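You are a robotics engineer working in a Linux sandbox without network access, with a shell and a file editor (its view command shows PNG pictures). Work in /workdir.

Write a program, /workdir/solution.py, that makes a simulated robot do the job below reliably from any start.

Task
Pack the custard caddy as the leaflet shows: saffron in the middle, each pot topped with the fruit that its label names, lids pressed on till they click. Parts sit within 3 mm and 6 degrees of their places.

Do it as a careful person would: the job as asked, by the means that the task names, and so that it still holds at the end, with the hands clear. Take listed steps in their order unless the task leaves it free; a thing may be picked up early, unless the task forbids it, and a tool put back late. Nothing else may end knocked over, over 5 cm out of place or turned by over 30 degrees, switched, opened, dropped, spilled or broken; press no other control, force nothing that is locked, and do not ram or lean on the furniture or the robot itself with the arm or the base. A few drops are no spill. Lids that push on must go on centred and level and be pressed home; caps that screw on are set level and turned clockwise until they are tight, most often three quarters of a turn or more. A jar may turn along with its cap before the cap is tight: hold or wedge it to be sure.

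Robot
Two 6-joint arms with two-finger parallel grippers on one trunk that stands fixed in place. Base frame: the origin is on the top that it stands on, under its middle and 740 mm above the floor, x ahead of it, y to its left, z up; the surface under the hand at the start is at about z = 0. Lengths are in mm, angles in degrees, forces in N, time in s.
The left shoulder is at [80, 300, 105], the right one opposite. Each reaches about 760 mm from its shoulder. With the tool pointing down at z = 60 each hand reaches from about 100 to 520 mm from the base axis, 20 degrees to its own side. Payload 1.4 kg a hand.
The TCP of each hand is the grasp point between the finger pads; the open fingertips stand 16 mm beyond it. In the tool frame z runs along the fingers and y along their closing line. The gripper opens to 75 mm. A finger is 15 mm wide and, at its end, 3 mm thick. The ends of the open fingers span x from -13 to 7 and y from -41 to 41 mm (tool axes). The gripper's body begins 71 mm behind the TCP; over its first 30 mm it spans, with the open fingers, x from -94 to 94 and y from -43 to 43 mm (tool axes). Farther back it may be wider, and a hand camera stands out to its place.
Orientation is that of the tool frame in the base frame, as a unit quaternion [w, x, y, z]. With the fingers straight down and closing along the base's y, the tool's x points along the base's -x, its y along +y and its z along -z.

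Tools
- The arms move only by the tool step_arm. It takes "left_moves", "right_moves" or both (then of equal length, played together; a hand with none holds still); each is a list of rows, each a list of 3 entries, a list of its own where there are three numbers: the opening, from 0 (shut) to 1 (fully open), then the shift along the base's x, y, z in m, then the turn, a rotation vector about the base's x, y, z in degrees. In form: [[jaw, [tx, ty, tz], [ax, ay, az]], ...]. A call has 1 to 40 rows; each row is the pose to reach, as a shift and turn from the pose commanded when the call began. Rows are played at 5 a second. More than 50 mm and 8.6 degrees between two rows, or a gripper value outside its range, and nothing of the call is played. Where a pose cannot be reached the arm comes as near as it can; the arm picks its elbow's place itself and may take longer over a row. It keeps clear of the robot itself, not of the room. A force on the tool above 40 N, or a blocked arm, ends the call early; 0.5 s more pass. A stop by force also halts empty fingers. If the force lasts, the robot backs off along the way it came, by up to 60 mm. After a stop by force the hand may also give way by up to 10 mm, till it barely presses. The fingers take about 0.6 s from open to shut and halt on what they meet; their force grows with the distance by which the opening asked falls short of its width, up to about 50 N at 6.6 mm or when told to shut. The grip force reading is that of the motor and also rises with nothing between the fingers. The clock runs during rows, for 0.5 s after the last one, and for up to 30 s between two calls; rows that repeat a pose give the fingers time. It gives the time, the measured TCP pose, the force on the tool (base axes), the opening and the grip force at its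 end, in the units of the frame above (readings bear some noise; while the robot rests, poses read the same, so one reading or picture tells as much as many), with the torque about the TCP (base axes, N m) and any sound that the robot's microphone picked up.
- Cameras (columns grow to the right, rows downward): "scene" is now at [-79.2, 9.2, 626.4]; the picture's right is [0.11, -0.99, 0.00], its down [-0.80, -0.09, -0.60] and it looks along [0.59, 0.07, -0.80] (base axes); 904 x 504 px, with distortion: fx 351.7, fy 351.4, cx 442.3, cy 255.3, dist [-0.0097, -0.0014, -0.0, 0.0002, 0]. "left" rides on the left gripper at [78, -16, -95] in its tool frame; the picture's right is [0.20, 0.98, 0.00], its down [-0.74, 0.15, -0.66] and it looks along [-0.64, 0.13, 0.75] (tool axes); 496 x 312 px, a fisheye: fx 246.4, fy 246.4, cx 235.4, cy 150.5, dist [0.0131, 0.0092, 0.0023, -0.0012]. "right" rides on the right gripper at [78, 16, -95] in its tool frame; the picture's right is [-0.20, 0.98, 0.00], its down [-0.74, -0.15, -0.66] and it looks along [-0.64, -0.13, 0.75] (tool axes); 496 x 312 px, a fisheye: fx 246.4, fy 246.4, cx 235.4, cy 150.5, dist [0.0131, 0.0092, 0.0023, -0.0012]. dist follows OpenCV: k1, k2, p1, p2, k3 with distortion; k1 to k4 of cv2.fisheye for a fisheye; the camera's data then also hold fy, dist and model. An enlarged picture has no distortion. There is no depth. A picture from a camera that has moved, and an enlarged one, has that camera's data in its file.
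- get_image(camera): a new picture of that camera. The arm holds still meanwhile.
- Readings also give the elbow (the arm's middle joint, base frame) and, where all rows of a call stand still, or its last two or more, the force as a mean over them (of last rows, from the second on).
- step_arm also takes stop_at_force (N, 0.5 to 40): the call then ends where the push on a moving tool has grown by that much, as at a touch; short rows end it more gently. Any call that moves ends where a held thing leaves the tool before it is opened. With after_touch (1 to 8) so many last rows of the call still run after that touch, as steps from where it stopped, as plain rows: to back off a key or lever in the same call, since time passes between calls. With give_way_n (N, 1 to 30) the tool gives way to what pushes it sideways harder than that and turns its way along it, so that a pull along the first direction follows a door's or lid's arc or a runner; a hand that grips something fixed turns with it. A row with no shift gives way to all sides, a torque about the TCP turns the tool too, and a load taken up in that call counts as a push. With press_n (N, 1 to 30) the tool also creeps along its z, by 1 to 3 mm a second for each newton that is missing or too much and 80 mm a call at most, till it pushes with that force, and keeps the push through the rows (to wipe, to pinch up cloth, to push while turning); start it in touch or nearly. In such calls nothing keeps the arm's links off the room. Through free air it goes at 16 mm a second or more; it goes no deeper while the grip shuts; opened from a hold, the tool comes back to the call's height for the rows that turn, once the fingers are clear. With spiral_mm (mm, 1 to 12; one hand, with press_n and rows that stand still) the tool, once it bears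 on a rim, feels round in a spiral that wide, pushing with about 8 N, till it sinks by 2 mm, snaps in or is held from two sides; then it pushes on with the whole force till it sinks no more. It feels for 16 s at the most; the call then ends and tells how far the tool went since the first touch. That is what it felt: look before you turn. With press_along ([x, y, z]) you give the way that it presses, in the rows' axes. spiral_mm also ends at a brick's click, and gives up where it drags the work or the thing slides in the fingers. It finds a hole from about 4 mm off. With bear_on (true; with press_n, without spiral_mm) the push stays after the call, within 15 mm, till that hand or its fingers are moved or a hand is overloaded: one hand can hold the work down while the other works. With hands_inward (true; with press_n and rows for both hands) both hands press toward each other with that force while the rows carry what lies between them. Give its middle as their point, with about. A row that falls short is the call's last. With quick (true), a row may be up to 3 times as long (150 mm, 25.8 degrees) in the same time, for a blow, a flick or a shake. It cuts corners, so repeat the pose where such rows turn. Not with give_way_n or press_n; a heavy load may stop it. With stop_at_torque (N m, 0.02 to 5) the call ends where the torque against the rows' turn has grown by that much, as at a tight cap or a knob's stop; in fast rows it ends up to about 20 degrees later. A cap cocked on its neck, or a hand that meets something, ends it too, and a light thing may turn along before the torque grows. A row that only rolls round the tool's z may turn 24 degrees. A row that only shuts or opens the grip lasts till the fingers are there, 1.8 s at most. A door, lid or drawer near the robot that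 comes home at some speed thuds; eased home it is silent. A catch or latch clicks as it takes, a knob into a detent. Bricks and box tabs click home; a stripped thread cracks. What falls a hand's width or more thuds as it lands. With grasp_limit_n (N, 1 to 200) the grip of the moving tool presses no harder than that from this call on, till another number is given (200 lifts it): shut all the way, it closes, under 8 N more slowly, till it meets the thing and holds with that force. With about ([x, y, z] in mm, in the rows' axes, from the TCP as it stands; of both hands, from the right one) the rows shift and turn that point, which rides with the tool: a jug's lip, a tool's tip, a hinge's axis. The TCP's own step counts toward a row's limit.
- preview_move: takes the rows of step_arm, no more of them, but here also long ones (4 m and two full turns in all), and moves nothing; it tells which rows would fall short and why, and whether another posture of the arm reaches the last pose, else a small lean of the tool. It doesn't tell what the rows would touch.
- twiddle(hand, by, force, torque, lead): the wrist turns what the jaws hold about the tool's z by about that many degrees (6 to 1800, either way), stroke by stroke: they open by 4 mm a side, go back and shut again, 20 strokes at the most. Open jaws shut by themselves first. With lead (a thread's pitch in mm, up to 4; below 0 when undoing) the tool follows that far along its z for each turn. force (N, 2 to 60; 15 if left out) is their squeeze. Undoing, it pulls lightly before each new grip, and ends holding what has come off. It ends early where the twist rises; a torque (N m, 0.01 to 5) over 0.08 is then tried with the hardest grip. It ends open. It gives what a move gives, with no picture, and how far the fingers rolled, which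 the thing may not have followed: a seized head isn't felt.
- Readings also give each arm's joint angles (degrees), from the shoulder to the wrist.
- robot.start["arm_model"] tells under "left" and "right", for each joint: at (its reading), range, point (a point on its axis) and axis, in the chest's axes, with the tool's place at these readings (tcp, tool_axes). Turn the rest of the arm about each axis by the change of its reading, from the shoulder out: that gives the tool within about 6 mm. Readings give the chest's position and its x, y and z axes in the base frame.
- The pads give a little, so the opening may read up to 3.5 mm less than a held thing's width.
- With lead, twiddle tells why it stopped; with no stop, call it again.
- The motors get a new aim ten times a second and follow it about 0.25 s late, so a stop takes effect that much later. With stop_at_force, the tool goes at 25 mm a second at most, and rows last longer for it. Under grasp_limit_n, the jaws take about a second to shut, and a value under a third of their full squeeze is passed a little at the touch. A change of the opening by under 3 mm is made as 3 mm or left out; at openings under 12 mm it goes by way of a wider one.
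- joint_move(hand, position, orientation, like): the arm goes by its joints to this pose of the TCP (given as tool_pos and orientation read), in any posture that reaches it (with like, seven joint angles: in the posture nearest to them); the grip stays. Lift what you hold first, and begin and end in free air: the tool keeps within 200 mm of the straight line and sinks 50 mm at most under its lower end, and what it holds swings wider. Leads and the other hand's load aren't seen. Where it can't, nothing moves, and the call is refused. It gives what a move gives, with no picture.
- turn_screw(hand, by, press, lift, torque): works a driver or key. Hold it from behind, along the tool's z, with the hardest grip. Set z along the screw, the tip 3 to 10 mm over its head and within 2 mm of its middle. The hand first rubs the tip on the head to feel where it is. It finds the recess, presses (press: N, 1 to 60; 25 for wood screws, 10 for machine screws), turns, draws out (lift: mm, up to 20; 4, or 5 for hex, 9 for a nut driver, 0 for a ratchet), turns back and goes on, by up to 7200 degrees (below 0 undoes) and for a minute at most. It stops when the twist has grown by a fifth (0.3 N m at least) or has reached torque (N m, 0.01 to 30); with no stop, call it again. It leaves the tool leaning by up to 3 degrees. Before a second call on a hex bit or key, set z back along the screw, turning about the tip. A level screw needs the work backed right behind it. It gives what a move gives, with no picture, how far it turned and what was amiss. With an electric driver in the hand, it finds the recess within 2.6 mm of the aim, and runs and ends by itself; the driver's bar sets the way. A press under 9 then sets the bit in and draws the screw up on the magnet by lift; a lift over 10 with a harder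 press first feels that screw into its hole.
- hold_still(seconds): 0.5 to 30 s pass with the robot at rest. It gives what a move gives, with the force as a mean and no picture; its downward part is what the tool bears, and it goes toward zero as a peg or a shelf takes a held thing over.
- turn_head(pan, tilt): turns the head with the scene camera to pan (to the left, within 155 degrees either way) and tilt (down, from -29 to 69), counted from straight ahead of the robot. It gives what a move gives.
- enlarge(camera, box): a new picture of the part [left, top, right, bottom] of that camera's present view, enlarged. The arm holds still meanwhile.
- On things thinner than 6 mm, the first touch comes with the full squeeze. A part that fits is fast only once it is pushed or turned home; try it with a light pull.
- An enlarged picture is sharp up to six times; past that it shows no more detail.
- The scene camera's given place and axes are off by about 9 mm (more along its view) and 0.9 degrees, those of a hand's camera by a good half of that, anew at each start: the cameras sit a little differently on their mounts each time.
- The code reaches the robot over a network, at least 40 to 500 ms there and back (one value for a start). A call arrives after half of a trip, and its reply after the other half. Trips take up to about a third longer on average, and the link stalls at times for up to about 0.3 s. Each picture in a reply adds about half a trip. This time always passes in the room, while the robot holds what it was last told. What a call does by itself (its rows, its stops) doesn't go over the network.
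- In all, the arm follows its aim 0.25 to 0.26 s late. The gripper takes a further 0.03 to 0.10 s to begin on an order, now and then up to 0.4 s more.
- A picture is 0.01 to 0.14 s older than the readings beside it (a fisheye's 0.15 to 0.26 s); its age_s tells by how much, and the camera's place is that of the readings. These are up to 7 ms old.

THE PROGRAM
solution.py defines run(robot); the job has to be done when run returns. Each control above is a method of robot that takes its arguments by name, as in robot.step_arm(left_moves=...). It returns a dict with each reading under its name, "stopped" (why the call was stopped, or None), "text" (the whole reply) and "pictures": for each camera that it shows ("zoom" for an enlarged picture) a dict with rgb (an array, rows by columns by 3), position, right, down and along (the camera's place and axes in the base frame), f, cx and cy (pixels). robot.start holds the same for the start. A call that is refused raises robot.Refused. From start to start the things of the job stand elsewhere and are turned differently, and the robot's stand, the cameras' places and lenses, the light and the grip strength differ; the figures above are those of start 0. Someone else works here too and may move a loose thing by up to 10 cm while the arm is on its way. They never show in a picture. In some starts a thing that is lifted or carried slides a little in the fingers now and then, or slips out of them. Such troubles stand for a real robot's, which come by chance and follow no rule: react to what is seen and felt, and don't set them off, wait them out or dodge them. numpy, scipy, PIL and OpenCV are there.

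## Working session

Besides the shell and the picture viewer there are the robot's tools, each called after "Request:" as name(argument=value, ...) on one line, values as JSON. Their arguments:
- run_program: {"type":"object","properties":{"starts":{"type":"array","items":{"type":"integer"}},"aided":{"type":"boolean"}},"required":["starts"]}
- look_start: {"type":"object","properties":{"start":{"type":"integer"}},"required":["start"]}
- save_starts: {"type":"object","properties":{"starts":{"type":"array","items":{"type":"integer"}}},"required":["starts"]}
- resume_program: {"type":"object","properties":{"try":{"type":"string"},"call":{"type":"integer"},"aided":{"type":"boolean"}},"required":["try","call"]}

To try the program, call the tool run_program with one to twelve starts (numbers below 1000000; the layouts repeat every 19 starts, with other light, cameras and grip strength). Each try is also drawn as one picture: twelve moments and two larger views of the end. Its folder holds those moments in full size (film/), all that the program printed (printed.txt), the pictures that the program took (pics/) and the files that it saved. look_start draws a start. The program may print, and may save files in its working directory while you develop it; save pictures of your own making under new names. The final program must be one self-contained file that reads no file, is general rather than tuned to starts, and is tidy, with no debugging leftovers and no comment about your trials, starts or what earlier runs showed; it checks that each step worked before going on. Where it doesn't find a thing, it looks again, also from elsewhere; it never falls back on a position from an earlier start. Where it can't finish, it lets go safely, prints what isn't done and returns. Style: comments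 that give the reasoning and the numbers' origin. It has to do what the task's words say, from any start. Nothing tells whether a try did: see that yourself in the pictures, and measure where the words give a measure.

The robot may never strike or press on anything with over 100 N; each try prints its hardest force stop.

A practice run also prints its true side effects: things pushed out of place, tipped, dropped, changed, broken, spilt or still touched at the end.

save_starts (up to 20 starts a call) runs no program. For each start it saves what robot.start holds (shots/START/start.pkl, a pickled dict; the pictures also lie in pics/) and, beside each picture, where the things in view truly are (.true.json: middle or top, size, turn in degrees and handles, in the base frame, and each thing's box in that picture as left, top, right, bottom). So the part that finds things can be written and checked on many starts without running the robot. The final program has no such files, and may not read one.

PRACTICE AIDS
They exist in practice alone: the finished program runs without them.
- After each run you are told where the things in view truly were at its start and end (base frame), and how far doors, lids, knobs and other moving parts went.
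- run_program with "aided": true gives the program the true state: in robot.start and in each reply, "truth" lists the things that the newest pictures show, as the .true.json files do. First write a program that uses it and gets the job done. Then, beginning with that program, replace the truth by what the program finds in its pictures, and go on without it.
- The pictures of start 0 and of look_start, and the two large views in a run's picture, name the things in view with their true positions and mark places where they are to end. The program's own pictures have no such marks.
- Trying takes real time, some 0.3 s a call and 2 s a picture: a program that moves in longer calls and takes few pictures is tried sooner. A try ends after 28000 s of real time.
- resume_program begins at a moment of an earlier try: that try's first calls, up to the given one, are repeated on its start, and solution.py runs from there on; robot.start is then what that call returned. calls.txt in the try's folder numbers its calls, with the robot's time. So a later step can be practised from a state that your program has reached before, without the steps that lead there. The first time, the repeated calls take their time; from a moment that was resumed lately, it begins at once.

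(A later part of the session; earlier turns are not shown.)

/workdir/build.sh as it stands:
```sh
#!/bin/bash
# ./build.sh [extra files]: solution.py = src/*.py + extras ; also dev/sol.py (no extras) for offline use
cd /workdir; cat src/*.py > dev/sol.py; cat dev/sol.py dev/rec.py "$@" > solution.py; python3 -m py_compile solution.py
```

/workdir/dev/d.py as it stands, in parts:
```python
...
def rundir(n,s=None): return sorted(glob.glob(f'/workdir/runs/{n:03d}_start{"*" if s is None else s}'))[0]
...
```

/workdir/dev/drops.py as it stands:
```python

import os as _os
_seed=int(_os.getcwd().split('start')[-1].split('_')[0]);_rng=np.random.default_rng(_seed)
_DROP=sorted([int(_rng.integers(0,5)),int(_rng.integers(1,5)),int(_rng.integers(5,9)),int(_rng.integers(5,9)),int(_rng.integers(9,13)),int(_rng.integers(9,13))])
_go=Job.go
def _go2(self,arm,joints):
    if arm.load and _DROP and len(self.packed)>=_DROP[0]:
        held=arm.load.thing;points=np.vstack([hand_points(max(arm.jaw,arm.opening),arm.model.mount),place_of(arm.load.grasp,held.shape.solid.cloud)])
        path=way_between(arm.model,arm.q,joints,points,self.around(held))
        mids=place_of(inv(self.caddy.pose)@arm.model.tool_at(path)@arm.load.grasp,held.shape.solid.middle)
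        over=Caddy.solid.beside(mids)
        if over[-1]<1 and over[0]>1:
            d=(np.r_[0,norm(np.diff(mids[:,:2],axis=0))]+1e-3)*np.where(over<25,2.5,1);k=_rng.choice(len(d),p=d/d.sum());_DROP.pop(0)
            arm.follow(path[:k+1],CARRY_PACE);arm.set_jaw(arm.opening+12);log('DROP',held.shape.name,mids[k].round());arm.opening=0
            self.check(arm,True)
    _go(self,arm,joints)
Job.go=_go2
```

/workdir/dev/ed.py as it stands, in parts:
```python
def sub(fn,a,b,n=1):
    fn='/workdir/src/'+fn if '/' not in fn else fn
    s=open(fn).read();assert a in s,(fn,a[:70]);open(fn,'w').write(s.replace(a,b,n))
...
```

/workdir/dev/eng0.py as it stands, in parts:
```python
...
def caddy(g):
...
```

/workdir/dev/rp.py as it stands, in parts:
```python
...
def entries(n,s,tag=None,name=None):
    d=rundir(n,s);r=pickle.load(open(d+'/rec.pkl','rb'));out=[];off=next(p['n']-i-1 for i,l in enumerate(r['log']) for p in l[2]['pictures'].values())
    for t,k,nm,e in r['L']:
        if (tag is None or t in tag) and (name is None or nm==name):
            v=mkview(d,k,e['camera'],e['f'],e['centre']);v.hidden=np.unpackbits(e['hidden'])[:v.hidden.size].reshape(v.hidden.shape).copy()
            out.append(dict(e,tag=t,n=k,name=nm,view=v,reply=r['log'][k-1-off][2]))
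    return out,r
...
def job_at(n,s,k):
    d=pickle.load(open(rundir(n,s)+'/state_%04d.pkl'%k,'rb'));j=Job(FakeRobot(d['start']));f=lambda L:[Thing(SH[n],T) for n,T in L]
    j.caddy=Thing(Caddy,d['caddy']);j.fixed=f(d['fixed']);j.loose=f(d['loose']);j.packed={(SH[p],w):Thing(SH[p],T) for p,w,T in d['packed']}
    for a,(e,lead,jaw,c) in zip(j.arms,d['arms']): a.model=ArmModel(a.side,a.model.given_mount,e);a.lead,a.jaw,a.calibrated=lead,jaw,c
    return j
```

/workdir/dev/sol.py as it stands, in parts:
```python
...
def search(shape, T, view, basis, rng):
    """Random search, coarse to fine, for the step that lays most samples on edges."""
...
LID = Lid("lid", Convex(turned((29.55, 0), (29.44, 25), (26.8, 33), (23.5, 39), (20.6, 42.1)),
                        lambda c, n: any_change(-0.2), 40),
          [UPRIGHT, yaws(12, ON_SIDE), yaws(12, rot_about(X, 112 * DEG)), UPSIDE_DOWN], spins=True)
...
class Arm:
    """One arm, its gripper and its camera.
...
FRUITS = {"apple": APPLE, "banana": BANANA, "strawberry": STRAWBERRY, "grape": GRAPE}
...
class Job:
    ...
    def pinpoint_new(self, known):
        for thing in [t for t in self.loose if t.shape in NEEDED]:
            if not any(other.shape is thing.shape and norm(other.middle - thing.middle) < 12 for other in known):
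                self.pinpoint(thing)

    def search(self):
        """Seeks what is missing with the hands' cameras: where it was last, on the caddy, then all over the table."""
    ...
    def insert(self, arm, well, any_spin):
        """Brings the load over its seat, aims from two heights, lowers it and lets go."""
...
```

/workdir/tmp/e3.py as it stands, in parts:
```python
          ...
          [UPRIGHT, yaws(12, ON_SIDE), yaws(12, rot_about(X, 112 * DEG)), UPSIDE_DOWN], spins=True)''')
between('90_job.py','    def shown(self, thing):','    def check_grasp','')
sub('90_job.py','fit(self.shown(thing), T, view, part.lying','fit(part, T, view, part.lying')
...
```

```bash
cd /workdir && cat src/70_survey.py; ./build.sh dev/trace.py dev/drops.py; tail -3 solution.py
```

```text
# ---------------------------------------------------------------------------
# Finding everything with the scene camera. Its enlarged pictures are redrawn as
# one view straight down from the same eye, in which the table has one scale.
# ---------------------------------------------------------------------------

# The stretch of table that the arms can reach, and a little more (far left and near right).
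TABLE = np.array([[640.0, 700, 0], [90, -700, 0]])
MAP_SCALE = 1.5
LOOKING_DOWN = np.stack([-Y, -X, -UP], 1)


def top_view(views):
    eye = views[0].eye
    cx, cy = MAP_SCALE * (TABLE[0] - eye)[1::-1]
    size = tuple(int(v) for v in MAP_SCALE * (TABLE[0] - TABLE[1])[1::-1])
    top = View({"rgb": np.zeros((size[1], size[0], 3), np.uint8), "f": MAP_SCALE * eye[2], "cx": cx, "cy": cy},
               pose(LOOKING_DOWN, eye))
    top.hidden[:] = 1
    for view in views:
        warp = top.projection @ np.linalg.inv(view.projection)
        cv2.warpPerspective(view.rgb, warp, size, top.rgb, borderMode=cv2.BORDER_TRANSPARENT)
        cv2.warpPerspective(view.hidden, warp, size, top.hidden, borderMode=cv2.BORDER_TRANSPARENT)
    return top


def disc(radius):
    return cv2.getStructuringElement(cv2.MORPH_ELLIPSE, (2 * int(radius) + 1,) * 2)


def coloured(view):
    """Deep shadows can be as yellow as 0.2; the apple's flesh in full light has only 0.17."""
    light, red, yellow = cv2.split(view.against_table)
    mask = (red > 0.17) | (yellow > np.clip(0.15 - 0.25 * light, 0.11, 0.25))
    return (mask & (view.hidden == 0)).astype(np.uint8)


def custard_map(view):
    light, red, yellow = cv2.split(view.against_table)
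    return 0.6 * ((yellow > 0.35) & (red < 0.5)).astype(np.float32)


def lid_map(view):
    """The lids are bluer than what lies around them, by about 0.1."""
    blue = -view.against_table[..., 1:].sum(2)
    around = np.clip(128 + 400 * blue, 0, 255).astype(np.uint8)
    around[cv2.dilate(coloured(view) | view.hidden, disc(4)) > 0] = 128
    return np.clip((blue - (cv2.medianBlur(around, 181) - np.float32(128)) / 400) / 0.06, -0.3, 1)


def caddy_guesses(view, gaps):
    """The four ways in which the caddy could fill the largest patch of colour with its gaps closed."""
    mask = cv2.medianBlur(cv2.morphologyEx(coloured(view), cv2.MORPH_CLOSE, disc(gaps * MAP_SCALE / 2)), 41)
    depth = cv2.distanceTransform(np.pad(mask, 1), cv2.DIST_L2, 5)[1:-1, 1:-1]
    # The patch's core is free of the smaller things that touch it in the picture.
    count, labels = cv2.connectedComponents((depth >= 0.55 * depth.max()).astype(np.uint8))
    pixels = np.argwhere(labels == labels.flat[np.argmax(depth)])[:, ::-1]
    centre, _, angle = cv2.minAreaRect(view.point_at_height(pixels, 0.7 * CADDY_TOP)[:, :2].astype(np.float32))
    return standing(*centre, 0, (angle + np.arange(4) * 90) * DEG)


def straight_edges(view, z, yaw_range):
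    """For each yaw: a frame, and maps of the edges along its y and along its x at height z.

    A map's cell [i, j] lies at (2 i, 2 j) mm in the frame.
    """
    grey = view.colours(1.5)[..., 0].copy()
    plain = 1 - cv2.dilate(coloured(view) | view.hidden, disc(5)).astype(np.float32)
    cells = np.stack(np.meshgrid(np.arange(0.0, 700, 2), np.arange(0.0, 1400, 2), 0.0, indexing="ij"), -1)[:, :, 0]
    for yaw in yaw_range:
        frame = standing(*TABLE.mean(0)[:2], z, yaw) @ pose(p=(-350, -700, 0))
        at = view.project(place_of(frame, cells)).astype(np.float32)
        level = cv2.remap(grey, at, None, cv2.INTER_LINEAR, borderMode=cv2.BORDER_REPLICATE)
        free = cv2.remap(plain, at, None, cv2.INTER_LINEAR)
        # Sharp lines count, soft shadows and grain don't: bends of the brightness, averaged along them.
        yield frame, *(free * np.tanh(abs(cv2.blur(cv2.Sobel(level, -1, *order, ksize=1), run)) / 0.04)
                       for order, run in (((0, 2), (7, 1)), ((2, 0), (1, 7))))


def find_leaflet(view, caddy):
    """The card's foot is the longest straight line behind the caddy."""
    best = (0.0, None)
    for frame, lines, _ in straight_edges(view, 0, np.arange(-14, 14.1, 0.7) * DEG):
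        lines = cv2.blur(lines, (int(Leaflet.solid.half[1]), 1), borderType=cv2.BORDER_CONSTANT)
        lines[:int(place_of(inv(frame), caddy[:3, 3])[0] + 110) // 2] = 0
        i, j = np.unravel_index(np.argmax(lines), lines.shape)
        if lines[i, j] > best[0]:
            best = lines[i, j], frame @ pose(rot_about(Y, Leaflet.lean), (2 * i, 2 * j, 0))
    return [Thing(Leaflet, best[1])] if best[0] > 0.4 else []


def find_boards(view):
    """The boards are as white as the table; their four sides are sought together."""
    long, short = (int(h) for h in Board.solid.half[:2])
    found = []
    for frame, along_y, along_x in straight_edges(view, 7, np.arange(-16, 16.1, 1) * DEG):
        along_y, along_x = cv2.dilate(along_y, np.ones((3, 1))), cv2.dilate(along_x, np.ones((1, 3)))
        along_y, along_x = cv2.blur(along_y, (long, 1)), cv2.blur(along_x, (1, short))
        total = sum(np.roll(along_y, k * short // 2, 0) + np.roll(along_x, k * long // 2, 1) for k in (-1, 1)) / 4
        for _ in range(2):
            i, j = np.unravel_index(np.argmax(total), total.shape)
            found.append((total[i, j], frame @ standing(2 * i, 2 * j, -7, 90 * DEG)))
            total[:, max(j - long, 0):j + long] = 0
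    boards = []
    for score, T in sorted(found, key=lambda f: -f[0]):
        if score > 0.3 and len(boards) < 2 and all(norm(b.middle - T[:3, 3]) > 240 for b in boards):
            boards.append(Thing(Board, T))
    return boards


def resting(part, R, spot):
    """Poses with these attitudes that have the part's middle over a spot and its lowest point on it."""
    lowest = (R[..., 2, :] @ part.hull.cloud.T).min(-1)
    return pose(R, spot - R @ part.solid.middle * [1, 1, 0] - lowest[..., None] * UP)


def lift_needed(part, T, supports):
    """How far a part must rise to lie on the table and the given upright things, not in or over them."""
    points = place_of(T, part.hull.cloud)
    floor = np.zeros(points.shape[:-1])
    for thing in supports:
        floor = np.maximum(floor, thing.pose[2, 3] + thing.shape.solid.top(thing.own(points)))
    return (floor - points[..., 2]).max(-1)


def laid_down(part, T, eye, supports):
    """The pose slid along the line of sight until the part rests on something."""
    sight = eye - place_of(T, part.solid.middle)
    for _ in range(3):
        T = shifted(T, sight / sight[2] * lift_needed(part, T, supports))
    return T


def resting_guesses(part, view, point, supports, rests):
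    """Poses that put a part on the line of sight to a point; at a board's edge it may lean."""
    middle, leans = view.point_at_height(view.project(point), part.solid.middle[2] + 5), [np.eye(3)]
    for thing in [] if part.rolls else supports:
        local = thing.own(middle) - thing.shape.solid.middle
        beyond = abs(local[:2]) - thing.shape.solid.half[:2]
        # The edge bears the part somewhere between its middle and its rim.
        slant = np.arcsin(min(2 * thing.shape.solid.half[2] / (1.6 * part.solid.half[0]), 0.6))
        for k in np.flatnonzero((beyond > -12) & (beyond.max() < 2 * part.solid.half[0])):
            leans.append(rot(slant * np.sign(local[k]) * np.cross(UP, thing.pose[:3, k])))
    return np.array([laid_down(part, pose(lean @ R, middle - lean @ R @ part.solid.middle), view.eye, supports)
                     for lean in leans for R in rests])


def overlap(view, part, T, patch):
    """Intersection over union of a part's silhouette and a patch (a convex polygon of pixels)."""
    outline = cv2.convexHull(view.project(place_of(T, part.hull.cloud)).astype(np.float32))
    common = cv2.intersectConvexConvex(outline, patch)[0]
    return common / (cv2.contourArea(outline) + cv2.contourArea(patch) - common)


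def likeness(view, part, T):
    """How well the hues of the faces that show agree with the picture, from 0 to 1. A clear part agrees with any."""
    hull, faces = part.hull, part.hull.fair_sample
    sight = unit(place_of(inv(T), view.eye)[..., None, :] - hull.centres[faces])
    facing = np.maximum(np.sum(sight * hull.planes[faces, :3], -1), 0)
    points = place_of(T, 0.85 * hull.centres[faces] + 0.15 * part.solid.middle)
    pixels = view.project(points).reshape(-1, len(faces), 2).astype(np.float32)
    seen, wanted = cv2.remap(view.against_table, pixels, None, cv2.INTER_LINEAR), hull.colours[faces]
    misfit = np.nan_to_num(norm((seen.reshape(points.shape) - wanted)[..., 1:]) / (0.06 + 0.3 * norm(wanted[:, 1:])))
    weights = facing * view.shows(points)
    return np.sum(weights * np.exp(-0.5 * misfit ** 2), -1) / np.maximum(weights.sum(-1), 0.5 * facing.sum(-1))


def find_large(part, count, view, evidence, supports):
    """Pots or lids: fitted at the peaks of a map, each hiding what it explains from the next.

    They are sought upright first, and only if some are missing in any attitude.
    """
    found, small = [], dict(dsize=None, fx=1 / 3, fy=1 / 3, interpolation=cv2.INTER_AREA)
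    for rests, spots in ((part.rests[:1], 6), (part.rests[1:], 2)):
        left = evidence.copy()
        for _ in range(count + 6):
            smooth = cv2.GaussianBlur(cv2.resize(left * (view.hidden == 0), **small), (0, 0), 5 * MAP_SCALE)
            if len(found) == count or smooth.max() < 0.4:
                break
            peak = 3 * np.array(np.unravel_index(np.argmax(smooth), smooth.shape)[::-1]) + 1
            cv2.circle(left, peak.tolist(), int(18 * MAP_SCALE), 0, -1)
            guesses = resting_guesses(part, view, view.point_at_height(peak, 0), supports, rests)
            best = fit(part, shifted(guesses[:, None], ring(7, 0, spots)), view,
                       lambda T: part.lying_leeway(T, 5, 7))
            if best.score > 0.47 and best.shown > 0.5:
                found.append(Thing(part, laid_down(part, best.pose, view.eye, supports)))
                view.hide(place_of(found[-1].pose, part.hull.cloud), 1.5)
    return found


def find_small(parts, view, supports):
    """Each patch of colour is tried as each part; the best matches are handed out first."""
    mask = cv2.morphologyEx(coloured(view), cv2.MORPH_OPEN, disc(4 * MAP_SCALE))
    patches = [cv2.convexHull(c).astype(np.float32)
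               for c in cv2.findContours(mask, cv2.RETR_EXTERNAL, cv2.CHAIN_APPROX_SIMPLE)[0]]
    matches = []
    for k, patch in enumerate(patches):
        moments = cv2.moments(patch)
        point = view.point_at_height(np.array([moments["m10"], moments["m01"]]) / moments["m00"], 0)
        for part in parts:
            def worth(T):
                return overlap(view, part, T, patch) * likeness(view, part, T)
            guesses = sorted(resting_guesses(part, view, point, supports, part.rests), key=worth)[-5:]
            if worth(guesses[-1]) > 0.1:
                fits = [fit(part, T, view, part.lying_leeway(T, 3, 10)) for T in guesses]
                matches += [(f.score * worth(f.pose), k, part, f.pose) for f in fits]
    found, used = [], set()
    for value, k, part, T in sorted(matches, key=lambda m: -m[0]):
        if value > 0.1 and not {k, part} & used:
            used |= {k, part}
            found.append(Thing(part, laid_down(part, T, view.eye, supports)))
    return found


def merit(view, part, found):
    return found.score * np.sqrt(found.shown) * likeness(view, part, found.pose)


def hunt(part, view, place, radius, supports, count):
    """Fits of a part that may have fallen any way round near a place, the best first.

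    The caddy is as colourful as the parts, so nothing there stands out. Instead random poses are
    lowered onto the supports, and those whose hues agree are fitted.
    """
    rng = np.random.default_rng(0)
    spread, lean, share = rng.random((3, 10 * count))
    outward, leaning = rot_about(UP, 360 * DEG * rng.random((2, 10 * count))) @ X
    # Half of the poses lean, by up to 45 degrees, and about a quarter start from the first rest.
    rests = part.rests[np.maximum((share * 1.25 - 0.25) * len(part.rests), 0).astype(int)]
    attitudes = rot_about(leaning, np.maximum(90 * lean - 45, 0) * DEG * (not part.rolls)) @ rests
    guesses = resting(part, attitudes, place + radius * np.sqrt(spread)[:, None] * outward)
    guesses = shifted(guesses, lift_needed(part, guesses, supports)[:, None] * UP)
    hues = likeness(view, part, guesses)
    fits = [fit(part, T, view, part.leeway(T, 5, 10)) for T in guesses[hues >= 0.6 * hues.max()][:count]]
    return sorted(fits, key=lambda found: -merit(view, part, found))


class Head:
    """The scene camera. The head is turned once and stays so, and so its calibration holds.

    The caddy stands flat on the table and shows its pose to a fraction of a millimetre. The
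    frame used from then on is the one in which it first stood where this camera saw it.
    """

    def __init__(self, robot):
        robot.turn_head(pan=0, tilt=56)
        self.lens = Lens(robot, "scene")
        self.camera = camera_pose(robot.get_image(camera="scene")["pictures"]["scene"])
        self.calibrated = False

    def tiles(self):
        """Eight enlargements that cover the table at about 2 pixels a millimetre."""
        pixels = self.lens.pixels(self.camera, block(TABLE[1] + 60 * Y, TABLE[0] - 60 * Y + 40 * UP, 2000))
        low, high = np.maximum(pixels.min(0), 0), np.minimum(pixels.max(0), self.lens.size)
        step = (high - low) / (4, 2)
        return [self.lens.enlarge(low + step * k - 2, low + step * k + step + 2)
                for k in np.stack(grid(range(4), range(2)), 1)]

    def overview(self, tiles):
        return top_view([View(tile, self.camera) for tile in tiles])

    def find_caddy(self, tiles, shape, earlier):
        """It is sought where it last stood, then by its colour, then so across the grey of lids."""
        view = self.overview(tiles)
        for guesses in earlier + [caddy_guesses(view, gaps) for gaps in (0, 60)]:
            found = fit(shape, guesses, view, freedom((6, 6, 4), (0.5, 0.5, 3)), tries=2)
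            if found.score > 0.4:
                break
        else:
            raise Trouble("the caddy isn't in view")
        close = View(self.lens.picture(self.camera, place_of(found.pose, 1.1 * shape.solid.cloud)), self.camera)
        seen = fit(shape, found.pose, close, freedom(3, 0.7)).pose
        x, y, _ = close.point_at_height(close.project(seen[:3, 3]), 0)
        T = standing(x, y, 0, yaw_of(seen))
        if not self.calibrated:
            self.camera, self.calibrated = T @ inv(seen) @ self.camera, True
        return T
            self.check(arm,True)
    _go(self,arm,joints)
Job.go=_go2
```

Request:
run_program(starts=[225,226,227,228], aided=true)

```text
start 225: the program ran to its end; ended at 117 s after 57 calls; force stops 0; side effects: none; picture: runs/034_start225/film.png
truly, at the start (base frame, mm): custard caddy middle [314.0, -109.0, 15.0], turned 177.0 degrees; saffron tin middle [454.0, 66.0, 30.0], turned -88.0 degrees; custard pot middle [414.0, 321.0, 27.0], turned 153.0 degrees; custard pot middle [320.0, 148.0, 37.0], turned 92.0 degrees; custard pot middle [512.0, 186.0, 32.0], turned 150.0 degrees; custard pot middle [417.0, 199.0, 37.0], turned 166.0 degrees; ripe strawberry middle [288.0, -285.0, 24.0], turned 90.0 degrees; seedless grape middle [218.0, -378.0, 11.0], turned -25.0 degrees; apple piece middle [235.0, -320.0, 16.0], turned -92.0 degrees; banana slice middle [235.0, 258.0, 14.0], turned 75.0 degrees; dome lid middle [318.0, -371.0, 32.0], turned 90.0 degrees; dome lid middle [354.0, -551.0, 22.0], turned -101.0 degrees; dome lid middle [418.0, -371.0, 32.0], turned 90.0 degrees; dome lid middle [354.0, -444.0, 32.0], turned -179.0 degrees; lid board middle [368.0, -375.0, 5.0], turned -90.0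 degrees; pot board middle [370.0, 154.0, 5.0], turned -88.0 degrees
truly, at the end (base frame, mm): custard caddy middle [314.0, -109.0, 15.0], turned 177.0 degrees; saffron tin middle [454.0, 66.0, 30.0], turned -88.0 degrees; custard pot middle [414.0, 321.0, 27.0], turned 153.0 degrees; custard pot middle [320.0, 148.0, 37.0], turned 92.0 degrees; custard pot middle [512.0, 186.0, 32.0], turned 150.0 degrees; custard pot middle [417.0, 199.0, 37.0], turned 166.0 degrees; ripe strawberry middle [288.0, -285.0, 24.0], turned 90.0 degrees; seedless grape middle [218.0, -378.0, 11.0], turned -25.0 degrees; apple piece middle [235.0, -320.0, 16.0], turned -92.0 degrees; banana slice middle [235.0, 258.0, 14.0], turned 75.0 degrees; dome lid middle [318.0, -371.0, 32.0], turned 90.0 degrees; dome lid middle [354.0, -551.0, 22.0], turned -101.0 degrees; dome lid middle [418.0, -371.0, 32.0], turned 90.0 degrees; dome lid middle [354.0, -444.0, 32.0], turned -179.0 degrees; lemon wedge middle [374.0, 62.0, 20.0], turned 177.0 degrees; pot board middle [370.0, 154.0, 5.0], turned -88.0 degrees
e 2293, in work
    self.search()
    ~~~~~~~~~~~^^
  File "solution.py", line 1801, in search
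    places = [self.handled.middle] * bool(self.handled) + [self.caddy.middle + side * Y for side in (-20, 20)]
              ^^^^^^^^^^^^^^^^^^^
AttributeError: 'NoneType' object has no attribute 'middle'

calls 57 real 101 cpu 18

start 226: the program ran to its end; ended at 126 s after 59 calls; force stops 0; side effects: none; picture: runs/034_start226/film.png
truly, at the start (base frame, mm): custard caddy middle [317.0, 0.0, 15.0], turned -90.0 degrees; saffron tin middle [214.0, 129.0, 25.0], turned 175.0 degrees; custard pot middle [483.0, 284.0, 27.0], turned -61.0 degrees; custard pot middle [268.0, 271.0, 37.0], turned 90.0 degrees; custard pot middle [355.0, 416.0, 34.0], turned 64.0 degrees; custard pot middle [361.0, 320.0, 37.0], turned 13.0 degrees; ripe strawberry middle [164.0, -107.0, 14.0], turned 43.0 degrees; seedless grape middle [221.0, -129.0, 11.0], turned -79.0 degrees; apple piece middle [171.0, -162.0, 11.0], turned 165.0 degrees; banana slice middle [265.0, 400.0, 18.0], turned -91.0 degrees; dome lid middle [268.0, -271.0, 32.0], turned 90.0 degrees; dome lid middle [285.0, -399.0, 32.0], turned -61.0 degrees; dome lid middle [368.0, -271.0, 32.0], turned 90.0 degrees; dome lid middle [371.0, -160.0, 32.0], turned -90.0 degrees; pot board middle [318.0, 275.0, 5.0], turned -90.0 degrees; lid board middle [318.0, -275.0, 5.0], turned -90.0 degrees
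truly, at the end (base frame, mm): custard caddy middle [317.0, 0.0, 15.0], turned -90.0 degrees; saffron tin middle [214.0, 129.0, 25.0], turned 175.0 degrees; custard pot middle [483.0, 284.0, 27.0], turned -61.0 degrees; custard pot middle [268.0, 271.0, 37.0], turned 90.0 degrees; custard pot middle [355.0, 416.0, 34.0], turned 64.0 degrees; custard pot middle [361.0, 320.0, 37.0], turned 13.0 degrees; ripe strawberry middle [164.0, -107.0, 14.0], turned 43.0 degrees; seedless grape middle [221.0, -129.0, 11.0], turned -79.0 degrees; apple piece middle [171.0, -162.0, 11.0], turned 165.0 degrees; banana slice middle [265.0, 400.0, 18.0], turned -91.0 degrees; dome lid middle [268.0, -271.0, 32.0], turned 90.0 degrees; dome lid middle [285.0, -399.0, 32.0], turned -61.0 degrees; dome lid middle [368.0, -271.0, 32.0], turned 90.0 degrees; dome lid middle [371.0, -160.0, 32.0], turned -90.0 degrees; lemon wedge middle [318.0, 183.0, 20.0], turned 175.0 degrees; caddy leaflet middle [573.0, 2.0, 133.0], turned -89.0 degrees
e 2293, in work
    self.search()
    ~~~~~~~~~~~^^
  File "solution.py", line 1801, in search
    places = [self.handled.middle] * bool(self.handled) + [self.caddy.middle + side * Y for side in (-20, 20)]
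              ^^^^^^^^^^^^^^^^^^^
AttributeError: 'NoneType' object has no attribute 'middle'

calls 59 real 103 cpu 18

start 227: the program ran to its end; ended at 121 s after 56 calls; force stops 0; side effects: none; picture: runs/034_start227/film.png
truly, at the start (base frame, mm): custard caddy middle [349.0, 67.0, 15.0], turned 180.0 degrees; saffron tin middle [398.0, 233.0, 30.0], turned -90.0 degrees; custard pot middle [384.0, 471.0, 33.0], turned 86.0 degrees; custard pot middle [258.0, 311.0, 37.0], turned 45.0 degrees; custard pot middle [268.0, 501.0, 27.0], turned 80.0 degrees; custard pot middle [368.0, 321.0, 37.0], turned 90.0 degrees; ripe strawberry middle [147.0, -161.0, 14.0], turned -19.0 degrees; seedless grape middle [207.0, -81.0, 21.0], turned 168.0 degrees; apple piece middle [201.0, -140.0, 21.0], turned 101.0 degrees; dome lid middle [264.0, -221.0, 32.0], turned -8.0 degrees; dome lid middle [234.0, -308.0, 32.0], turned -55.0 degrees; dome lid middle [366.0, -201.0, 32.0], turned 89.0 degrees; dome lid middle [350.0, -102.0, 32.0], turned -131.0 degrees; pot board middle [318.0, 325.0, 5.0], turned -90.0 degrees; lemon wedge middle [318.0, 233.0, 20.0], turned 175.0 degrees; lid board middle [315.0, -204.0, 5.0], turned -91.0 degrees
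truly, at the end (base frame, mm): custard caddy middle [349.0, 67.0, 15.0], turned 180.0 degrees; saffron tin middle [398.0, 233.0, 30.0], turned -90.0 degrees; custard pot middle [384.0, 471.0, 33.0], turned 86.0 degrees; custard pot middle [258.0, 311.0, 37.0], turned 45.0 degrees; custard pot middle [268.0, 501.0, 27.0], turned 80.0 degrees; custard pot middle [368.0, 321.0, 37.0], turned 90.0 degrees; ripe strawberry middle [147.0, -161.0, 14.0], turned -19.0 degrees; seedless grape middle [207.0, -81.0, 21.0], turned 168.0 degrees; apple piece middle [201.0, -140.0, 21.0], turned 101.0 degrees; banana slice middle [171.0, 394.0, 8.0], turned 71.0 degrees; dome lid middle [264.0, -221.0, 32.0], turned -8.0 degrees; dome lid middle [234.0, -308.0, 32.0], turned -55.0 degrees; dome lid middle [366.0, -201.0, 32.0], turned 89.0 degrees; dome lid middle [350.0, -102.0, 32.0], turned -131.0 degrees; lemon wedge middle [318.0, 233.0, 20.0], turned 175.0 degrees; lid board middle [315.0, -204.0, 5.0], turned -91.0 degrees
e 2293, in work
    self.search()
    ~~~~~~~~~~~^^
  File "solution.py", line 1801, in search
    places = [self.handled.middle] * bool(self.handled) + [self.caddy.middle + side * Y for side in (-20, 20)]
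              ^^^^^^^^^^^^^^^^^^^
AttributeError: 'NoneType' object has no attribute 'middle'

calls 56 real 100 cpu 17

start 228: the program ran to its end; ended at 109 s after 55 calls; force stops 0; side effects: none; picture: runs/034_start228/film.png
truly, at the start (base frame, mm): custard caddy middle [363.0, 12.0, 15.0], turned -98.0 degrees; saffron tin middle [507.0, 365.0, 24.0], turned 95.0 degrees; custard pot middle [252.0, 399.0, 37.0], turned -126.0 degrees; custard pot middle [318.0, 271.0, 37.0], turned 90.0 degrees; custard pot middle [428.0, 454.0, 27.0], turned 8.0 degrees; custard pot middle [418.0, 271.0, 37.0], turned 90.0 degrees; ripe strawberry middle [203.0, -130.0, 14.0], turned 112.0 degrees; seedless grape middle [500.0, -259.0, 11.0], turned -29.0 degrees; apple piece middle [344.0, -179.0, 21.0], turned 54.0 degrees; banana slice middle [239.0, 218.0, 14.0], turned 165.0 degrees; dome lid middle [345.0, -267.0, 32.0], turned -3.0 degrees; dome lid middle [298.0, -455.0, 22.0], turned 41.0 degrees; dome lid middle [418.0, -261.0, 32.0], turned 89.0 degrees; dome lid middle [420.0, -441.0, 22.0], turned 89.0 degrees; pot board middle [368.0, 275.0, 5.0], turned -90.0 degrees; lid board middle [368.0, -264.0, 5.0], turned -91.0 degrees
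truly, at the end (base frame, mm): custard caddy middle [363.0, 12.0, 15.0], turned -98.0 degrees; saffron tin middle [507.0, 365.0, 24.0], turned 95.0 degrees; custard pot middle [252.0, 399.0, 37.0], turned -126.0 degrees; custard pot middle [318.0, 271.0, 37.0], turned 90.0 degrees; custard pot middle [428.0, 454.0, 27.0], turned 8.0 degrees; custard pot middle [418.0, 271.0, 37.0], turned 90.0 degrees; ripe strawberry middle [203.0, -130.0, 14.0], turned 112.0 degrees; seedless grape middle [500.0, -259.0, 11.0], turned -29.0 degrees; apple piece middle [344.0, -179.0, 21.0], turned 54.0 degrees; banana slice middle [239.0, 218.0, 14.0], turned 165.0 degrees; dome lid middle [345.0, -267.0, 32.0], turned -3.0 degrees; dome lid middle [298.0, -455.0, 22.0], turned 41.0 degrees; dome lid middle [418.0, -261.0, 32.0], turned 89.0 degrees; dome lid middle [420.0, -441.0, 22.0], turned 89.0 degrees; lemon wedge middle [368.0, 183.0, 20.0], turned 175.0 degrees; lid board middle [368.0, -264.0, 5.0], turned -91.0 degrees
e 2293, in work
    self.search()
    ~~~~~~~~~~~^^
  File "solution.py", line 1801, in search
    places = [self.handled.middle] * bool(self.handled) + [self.caddy.middle + side * Y for side in (-20, 20)]
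              ^^^^^^^^^^^^^^^^^^^
AttributeError: 'NoneType' object has no attribute 'middle'

calls 55 real 145 cpu 17
```

```bash
cd /workdir/dev && python3 - <<'E'
from ed import *
sub('90_job','places = [self.handled.middle] * bool(self.handled) + [self.caddy.middle + side * Y for side in (-20, 20)]',
'places = [self.handled.middle] if self.handled else []\n        places += [self.caddy.middle + side * Y for side in (-20, 20)]')
E
cat ed.py; cd ..; ./build.sh dev/trace.py dev/drops.py; grep -n "places" solution.py | head; cat src/50_robot.py
```

```text
def sub(fn,a,b,n=1):
    fn='/workdir/src/'+fn if '/' not in fn else fn
    s=open(fn).read();assert a in s,(fn,a[:70]);open(fn,'w').write(s.replace(a,b,n))
def between(fn,a,b,new):
    """replace from the start of a up to (not including) b"""
    fn='/workdir/src/'+fn if '/' not in fn else fn
    s=open(fn).read();i=s.index(a);j=s.index(b,i+1) if b else len(s);open(fn,'w').write(s[:i]+new+s[j:])
608:        """The height at which it bears things at these places; within 2 mm of an edge they slip off."""
1560:    """The usual hold first; for tight places, fingers nearly shut, higher up, and at last brushing."""
1597:    """A few flat places with room for a part and a hand, the nearest first."""
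1801:        places = [self.handled.middle] * bool(self.handled) + [self.caddy.middle + side * Y for side in (-20, 20)]
1802:        places += [np.array([x, y, 0]) for y, x in zip(*grid([-90, -290, -490, 90, 290, 490], [230, 450]))]
1803:        for k, place in enumerate(places):
1958:        """The first hold that can be made to work, keeping off places where the fingers were stopped if it can."""


# ---------------------------------------------------------------------------
# The robot's controls, in terms of true poses.
# ---------------------------------------------------------------------------

FULL_OPENING = 75.0
# Row lengths, a row lasting 0.2 s: well under the limits of 50 mm and 8.6 degrees.
FREE_PACE, CARRY_PACE, SLOW_PACE = (36.0, 7 * DEG), (20.0, 4 * DEG), (7.0, 2 * DEG)
# How far each joint trails its command when crept to and fro, less a fifth against overshoot.
FRICTION = np.array([0.12, 0.4, 0.4, 0.28, 0.2, 0.12]) * DEG
# How stiffly the motors hold their joints (N m a radian), from the give under a known push.
STIFFNESS = np.array([80, 80, 80, 15, 15, 15])
# Lids click at about this force (N).
CLICK_FORCE = 21
# Joint angles that draw an arm up and out of the scene camera's view of the table.
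REST = {"left": np.array([20, -25, -10, 80, 0, 0]) * DEG,
        "right": np.array([-20, -25, -10, 80, 0, 0]) * DEG}


def camera_pose(picture):
    axes = np.stack([picture["right"], picture["down"], picture["along"]], 1)
    return pose(Rotation.from_matrix(axes).as_matrix(), picture["position"])


def tool_reading(reply, side):
    w, x, y, z = reply[side + "_orientation"]
    return pose(Rotation.from_quat([x, y, z, w]).as_matrix(), reply[side + "_tool_pos"])


class Lens:
    """Takes enlarged pictures of given points with one of the cameras."""

    def __init__(self, robot, name):
        given = robot.start["pictures"][name]
        self.robot, self.name, self.fisheye = robot, name, given.get("model") == "fisheye"
        self.f, self.centre = given["f"], np.array([given["cx"], given["cy"]])
        self.size = np.array(np.shape(given["rgb"])[1::-1])

    def pixels(self, camera, points):
        """Where points lie in the plain picture; its slight distortion doesn't matter here."""
        local = place_of(inv(camera), points)
        if self.fisheye:
            angle = np.arctan2(norm(local[..., :2]), local[..., 2])
            return self.centre + self.f * angle[..., None] * unit(local[..., :2])
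        return self.centre + self.f * local[..., :2] / np.maximum(local[..., 2:], 1.0)

    def sees(self, camera, points):
        pixels = self.pixels(camera, points)
        return np.all((pixels > 0) & (pixels < self.size), -1)

    def enlarge(self, low, high):
        low = np.clip(low, 0, self.size - 40)
        box = [float(v) for v in (*low, *np.clip(high, low + 40, self.size))]
        return self.robot.enlarge(camera=self.name, box=box)["pictures"]["zoom"]

    def picture(self, camera, points):
        pixels = self.pixels(camera, points)
        return self.enlarge(pixels.min(0), pixels.max(0))


def straight(A, B):
    """Poses from A to B, close enough together to stand for the line."""
    step = step_between(A, B)
    count = 2 + int(max(norm(step[:3]) / 8, norm(step[3:]) / (2 * DEG)))
    return moved(A, np.linspace(0, 1, count)[:, None] * step)


class Arm:
    """One arm, its gripper and its camera.

    Every move is given as a change from the last reading. The command's lead over the reading
    is thereby carried along, and nothing has to be known about it after a stop.
    """

    def __init__(self, robot, side):
        self.robot, self.side, self.lens = robot, side, Lens(robot, side)
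        mount = inv(tool_reading(robot.start, side)) @ camera_pose(robot.start["pictures"][side])
        self.model = ArmModel(side, mount)
        self.jaw, self.lead = FULL_OPENING, 0 * FRICTION
        self.calibrated, self.load, self.clicked = False, None, False
        self.note(robot.start)

    def note(self, reply):
        self.reply = reply
        self.q = self.read = self.model.joints_read(tool_reading(reply, self.side))
        self.opening, self.squeeze = reply[self.side + "_gripper_width"], reply[self.side + "_finger_force"]
        self.lost_hold = "left the tool" in str(reply.get("stopped"))
        self.clicked |= any(word in str(reply.get("heard")) for word in ("snap", "click"))

    @property
    def tool(self):
        return self.model.tool_at(self.q)

    @property
    def camera(self):
        return self.tool @ self.model.mount

    @property
    def strained(self):
        """In free air the force reads under 6 N, which is the joints' friction."""
        return norm(self.reply[self.side + "_force"]) > 7.5

    def send(self, steps, jaws=None, **options):
        """Plays rows; true if they ran to their end."""
        rows = [[float(jaw / FULL_OPENING), (s[:3] / 1000).tolist(), (s[3:] / DEG).tolist()]
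                for jaw, s in zip(jaws or [self.jaw] * len(steps), steps)]
        self.note(self.robot.step_arm(**{self.side + "_moves": rows}, **options))
        return not self.reply["stopped"] and "out of reach" not in self.reply["text"]

    def play(self, rows, **options):
        """Goes through rows of joint readings, each joint led by its friction's width."""
        leads = [self.lead]
        for change in np.diff(np.vstack([self.q, rows]), axis=0):
            leads.append(np.clip(leads[-1] + 3 * change, -FRICTION, FRICTION))
        aims = self.model.reading_at(np.vstack([self.q, rows]) + leads)
        # Twenty rows turn the tool by less than half a turn, which a rotation vector can hold.
        # The last one is repeated, so that the arm is at rest for readings and pictures.
        for k in range(0, len(rows), 20):
            part = aims[k + 1:k + 21]
            if not self.send(step_between(aims[k], np.concatenate([part, part[-1:]])), **options):
                self.lead = 0 * FRICTION
                return False
        self.lead = np.clip(leads[-1] + rows[-1] - self.q, -FRICTION, FRICTION)
        return True

    def follow(self, joints, pace, **options):
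        """Goes along a path of joint readings, starting and ending softly."""
        joints = np.vstack([self.q, joints])
        poses = self.model.reading_at(joints)
        steps = step_between(poses[:-1], poses[1:])
        length = np.cumsum(np.maximum(norm(steps[:, :3]) / pace[0], norm(steps[:, 3:]) / pace[1]))
        count = int(np.ceil(length[-1])) + 1
        speeds = np.r_[0.5, np.ones(max(count - 2, 0)), 0.5]
        at = np.cumsum(speeds) / speeds.sum() * length[-1]
        if self.play(np.stack([np.interp(at, np.r_[0, length], q) for q in joints.T], 1), **options):
            return True
        # A soft thing that yields to the opening asked is reported as lost, though it still resists with 3 N or more.
        if self.lost_hold and self.jaw > 0 and self.squeeze > 1.5:
            return self.follow(joints[min(np.argmin(norm(joints - self.q)) + 1, len(joints) - 1):], pace, **options)
        return False

    def glide(self, tool, pace=SLOW_PACE, **options):
        """Moves the tool along a straight line."""
        return self.follow(self.model.joints_for(straight(self.tool, tool)[1:]), pace, **options)

    def miss(self, tool):
        """How far the tool is from a pose; height counts by half, a degree as a millimetre."""
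        step = step_between(self.tool, tool)
        return max(norm(step[:3] * (1, 1, 0.5)), norm(step[3:]) / DEG)

    def settle(self, tool, within):
        """Corrects until the reading agrees, each move erring anew by about 1 mm; false if blocked.

        Corrections that take no effect add up. Friction swallows some of them; when a force
        builds up as well, something is in the way, and they are taken back.
        """
        swallowed = np.zeros(6)
        for _ in range(9):
            if self.miss(tool) < within:
                break
            if not self.glide(tool):
                return False
            swallowed += step_between(self.tool, tool)
            if norm(swallowed[:3]) > 6 and self.strained:
                self.send(-swallowed * [[0.5], [1], [1]])
                return False
        return True

    def press(self, forces):
        """Bears straight down with each force in turn, until a click has been heard.

        The wrist is softer than the shoulder, so a command straight into the work would push
        askew. Instead each joint is led by just the angle that its share of the load takes up.
        """
        start, force = self.q, 0.0
        give = -step_between(forward(start), forward(start + 1e-4 * np.eye(6)))[:, 2] / 1e-4 / 1000 / STIFFNESS

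        def ramp(first, last, rows):
            aims = self.model.reading_at(start + np.r_[np.linspace(first, last, rows), last, last][:, None] * give)
            return self.send(step_between(aims[0], aims[1:]))

        for more in forces:
            # After a stop the robot has let up by itself.
            if not ramp(force, more, 2 + int(more - force) // 3):
                return
            force = more
            if self.clicked and force >= CLICK_FORCE:
                break
        ramp(force, 0, 8)

    def rise(self, height):
        """Goes straight up, or as nearly so as the joints allow."""
        joints = self.model.joints_for(straight(self.tool, shifted(self.tool, height * UP))[1:])
        low, high = np.minimum(JOINT_LOW - 2 * DEG, self.q), np.maximum(JOINT_HIGH + 2 * DEG, self.q)
        return self.follow(np.clip(joints, low, high), SLOW_PACE)

    def set_jaw(self, opening, **options):
        """The command first gives up its lead, or the arm would creep after it by a millimetre or three."""
        back = step_between(*self.model.reading_at(np.array([self.q + self.lead, self.q])))
        before, self.jaw, self.lead = self.jaw, float(np.clip(opening, 0, FULL_OPENING)), 0 * FRICTION
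        self.send([back] * 4, [before] + [self.jaw] * 3, **options)

    def look(self, points):
        """A View of these points with the fingers marked as hidden."""
        picture = self.lens.picture(self.camera, points)
        # The camera's place is a second reading of the arm, about as noisy as the first.
        self.q = (self.read + self.model.joints_read(camera_pose(picture) @ inv(self.model.given_mount))) / 2
        view = View(picture, self.camera)
        for solid in Fingers(self.opening).solids:
            view.hide(place_of(self.tool, solid), 1.0)
        return viewTraceback (most recent call last):
  File "<stdin>", line 2, in <module>
  File "/workdir/dev/ed.py", line 3, in sub
    s=open(fn).read();assert a in s,(fn,a[:70]);open(fn,'w').write(s.replace(a,b,n))
      ~~~~^^^^
FileNotFoundError: [Errno 2] No such file or directory: '/workdir/src/90_job'
```

```bash
cd /workdir/dev && python3 - <<'E'
from ed import *
sub('90_job.py','places = [self.handled.middle] * bool(self.handled) + [self.caddy.middle + side * Y for side in (-20, 20)]',
'places = [self.handled.middle] if self.handled else []\n        places += [self.caddy.middle + side * Y for side in (-20, 20)]')
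sub('90_job.py','for k, place in enumerate(places):','for place in places:')
E
cd ..; ./build.sh dev/trace.py dev/drops.py; grep -n "places =" solution.py | head; cat dev/rp.py; cat dev/rec.py; python3 -m pyflakes dev/sol.py 2>&1 | head
```

```text
1801:        places = [self.handled.middle] if self.handled else []
from d import *
import sol
PARTS={p.name:p for p in (POT,LID,TIN,BANANA,GRAPE,STRAWBERRY,APPLE,LEMON)}
def entries(n,s,tag=None,name=None):
    d=rundir(n,s);r=pickle.load(open(d+'/rec.pkl','rb'));out=[];off=next(p['n']-i-1 for i,l in enumerate(r['log']) for p in l[2]['pictures'].values())
    for t,k,nm,e in r['L']:
        if (tag is None or t in tag) and (name is None or nm==name):
            v=mkview(d,k,e['camera'],e['f'],e['centre']);v.hidden=np.unpackbits(e['hidden'])[:v.hidden.size].reshape(v.hidden.shape).copy()
            out.append(dict(e,tag=t,n=k,name=nm,view=v,reply=r['log'][k-1-off][2]))
    return out,r
def st(A,B):
    s=step_between(A,B);return '%s %s'%(s[:3].round(1),(s[3:]/DEG).round(1))
SH={x.name:x for x in (POT,LID,TIN,BANANA,GRAPE,STRAWBERRY,APPLE,LEMON,Board,Leaflet,Post,Plate,Caddy)}
class FakeRobot:
    Refused=KeyError
    def __init__(s,start): s.start=start
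def job_at(n,s,k):
    d=pickle.load(open(rundir(n,s)+'/state_%04d.pkl'%k,'rb'));j=Job(FakeRobot(d['start']));f=lambda L:[Thing(SH[n],T) for n,T in L]
    j.caddy=Thing(Caddy,d['caddy']);j.fixed=f(d['fixed']);j.loose=f(d['loose']);j.packed={(SH[p],w):Thing(SH[p],T) for p,w,T in d['packed']}
    for a,(e,lead,jaw,c) in zip(j.arms,d['arms']): a.model=ArmModel(a.side,a.model.given_mount,e);a.lead,a.jaw,a.calibrated=lead,jaw,c
    return j
"""dev recorder: exec'd into the solution namespace by experiments"""
import pickle as _pk, time as _tm, sys as _sys
class Rec:
    def __init__(s,robot):
        s._r=robot;s.start=robot.start;s.Refused=robot.Refused;s.log=[];s.n=0;s.cap=1500;s.truth=robot.start.get('truth')
    def __getattr__(s,name):
        f=getattr(s._r,name)
        def g(**kw):
            s.n+=1
            if s.n>s.cap: raise KeyboardInterrupt('call cap')
            r=f(**kw)
            if r.get('truth'): s.truth=r['truth']
            q={k:v for k,v in r.items() if k!='pictures'}
            q['pictures']={c:{**{k:v for k,v in p.items() if k!='rgb'},'n':s.n} for c,p in (r.get('pictures') or {}).items()}
            for p in (r.get('pictures') or {}).values(): p['n']=s.n
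            s.log.append((name,kw,q));return r
        return g
    def dump(s,**extra):
        _pk.dump(dict(start=s.start,log=s.log,**extra),open('rec.pkl','wb'))
python3.13: No module named pyflakes
```

```bash
cd /workdir/dev && ls ../runs/032_start213/state* | head -20 && cat > /tmp/smoke.py <<'E'
import sys,time;sys.path.insert(0,'/workdir/dev')
from rp import *
import sol,copy
E_,r=entries(32,213,('caddy',))
import glob
ks=sorted(int(f[-8:-4]) for f in glob.glob(rundir(32,213)+'/state_*.pkl'))
k=ks[7];j=job_at(32,213,k)
e=[e for e in E_ if e['n']>k][0]
def look(self,points):
    v=copy.copy(e['view']);v.hidden=v.hidden.copy();return v
sol.Arm.look=look;sol.Job.look_down_on=lambda *a,**k:None;sol.Job.follow_caddy=lambda *a:None
def log(tag,*a): print(tag,a[2] if tag=='pinpoint' else '',round(time.process_time()-t0,1))
sol.log=log
t0=time.process_time()
th=[t for t in j.loose if t.shape is LID][0];j.loose.remove(th);j.handled=th
th=[t for t in j.loose if t.shape in FRUITS.values()][0];j.loose.remove(th)
j.search()
j.pinpoint_new([])
E
python3 /tmp/smoke.py
```

```text
../runs/032_start213/state_0057.pkl
../runs/032_start213/state_0084.pkl
../runs/032_start213/state_0111.pkl
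../runs/032_start213/state_0122.pkl
../runs/032_start213/state_0133.pkl
../runs/032_start213/state_0166.pkl
../runs/032_start213/state_0190.pkl
../runs/032_start213/state_0217.pkl
../runs/032_start213/state_0248.pkl
../runs/032_start213/state_0270.pkl
../runs/032_start213/state_0298.pkl
../runs/032_start213/state_0328.pkl
../runs/032_start213/state_0360.pkl
../runs/032_start213/state_0393.pkl
../runs/032_start213/state_0424.pkl
../runs/032_start213/state_0456.pkl
search  5.5
pinpoint 0.6202192306039346 19.1
search  23.0
search  28.0
search  33.3
search  39.1
fallen  44.3
pinpoint 0.22161968928183332 53.3
search  53.6
search  56.7
fallen  60.1
pinpoint 0.2283016790223452 68.0
search  68.3
search  74.7
search  88.1
search  92.3
search  100.4
search  107.6
search  114.8
search  121.3
pinpoint 0.005225054998013309 136.8
pinpoint 0.006245809146880035 141.4
pinpoint 0.09969549035572128 144.1
pinpoint 0.0 148.3
pinpoint 0.17344690928409917 152.3
pinpoint 0.0 156.7
pinpoint 0.6386253067344732 166.4
```

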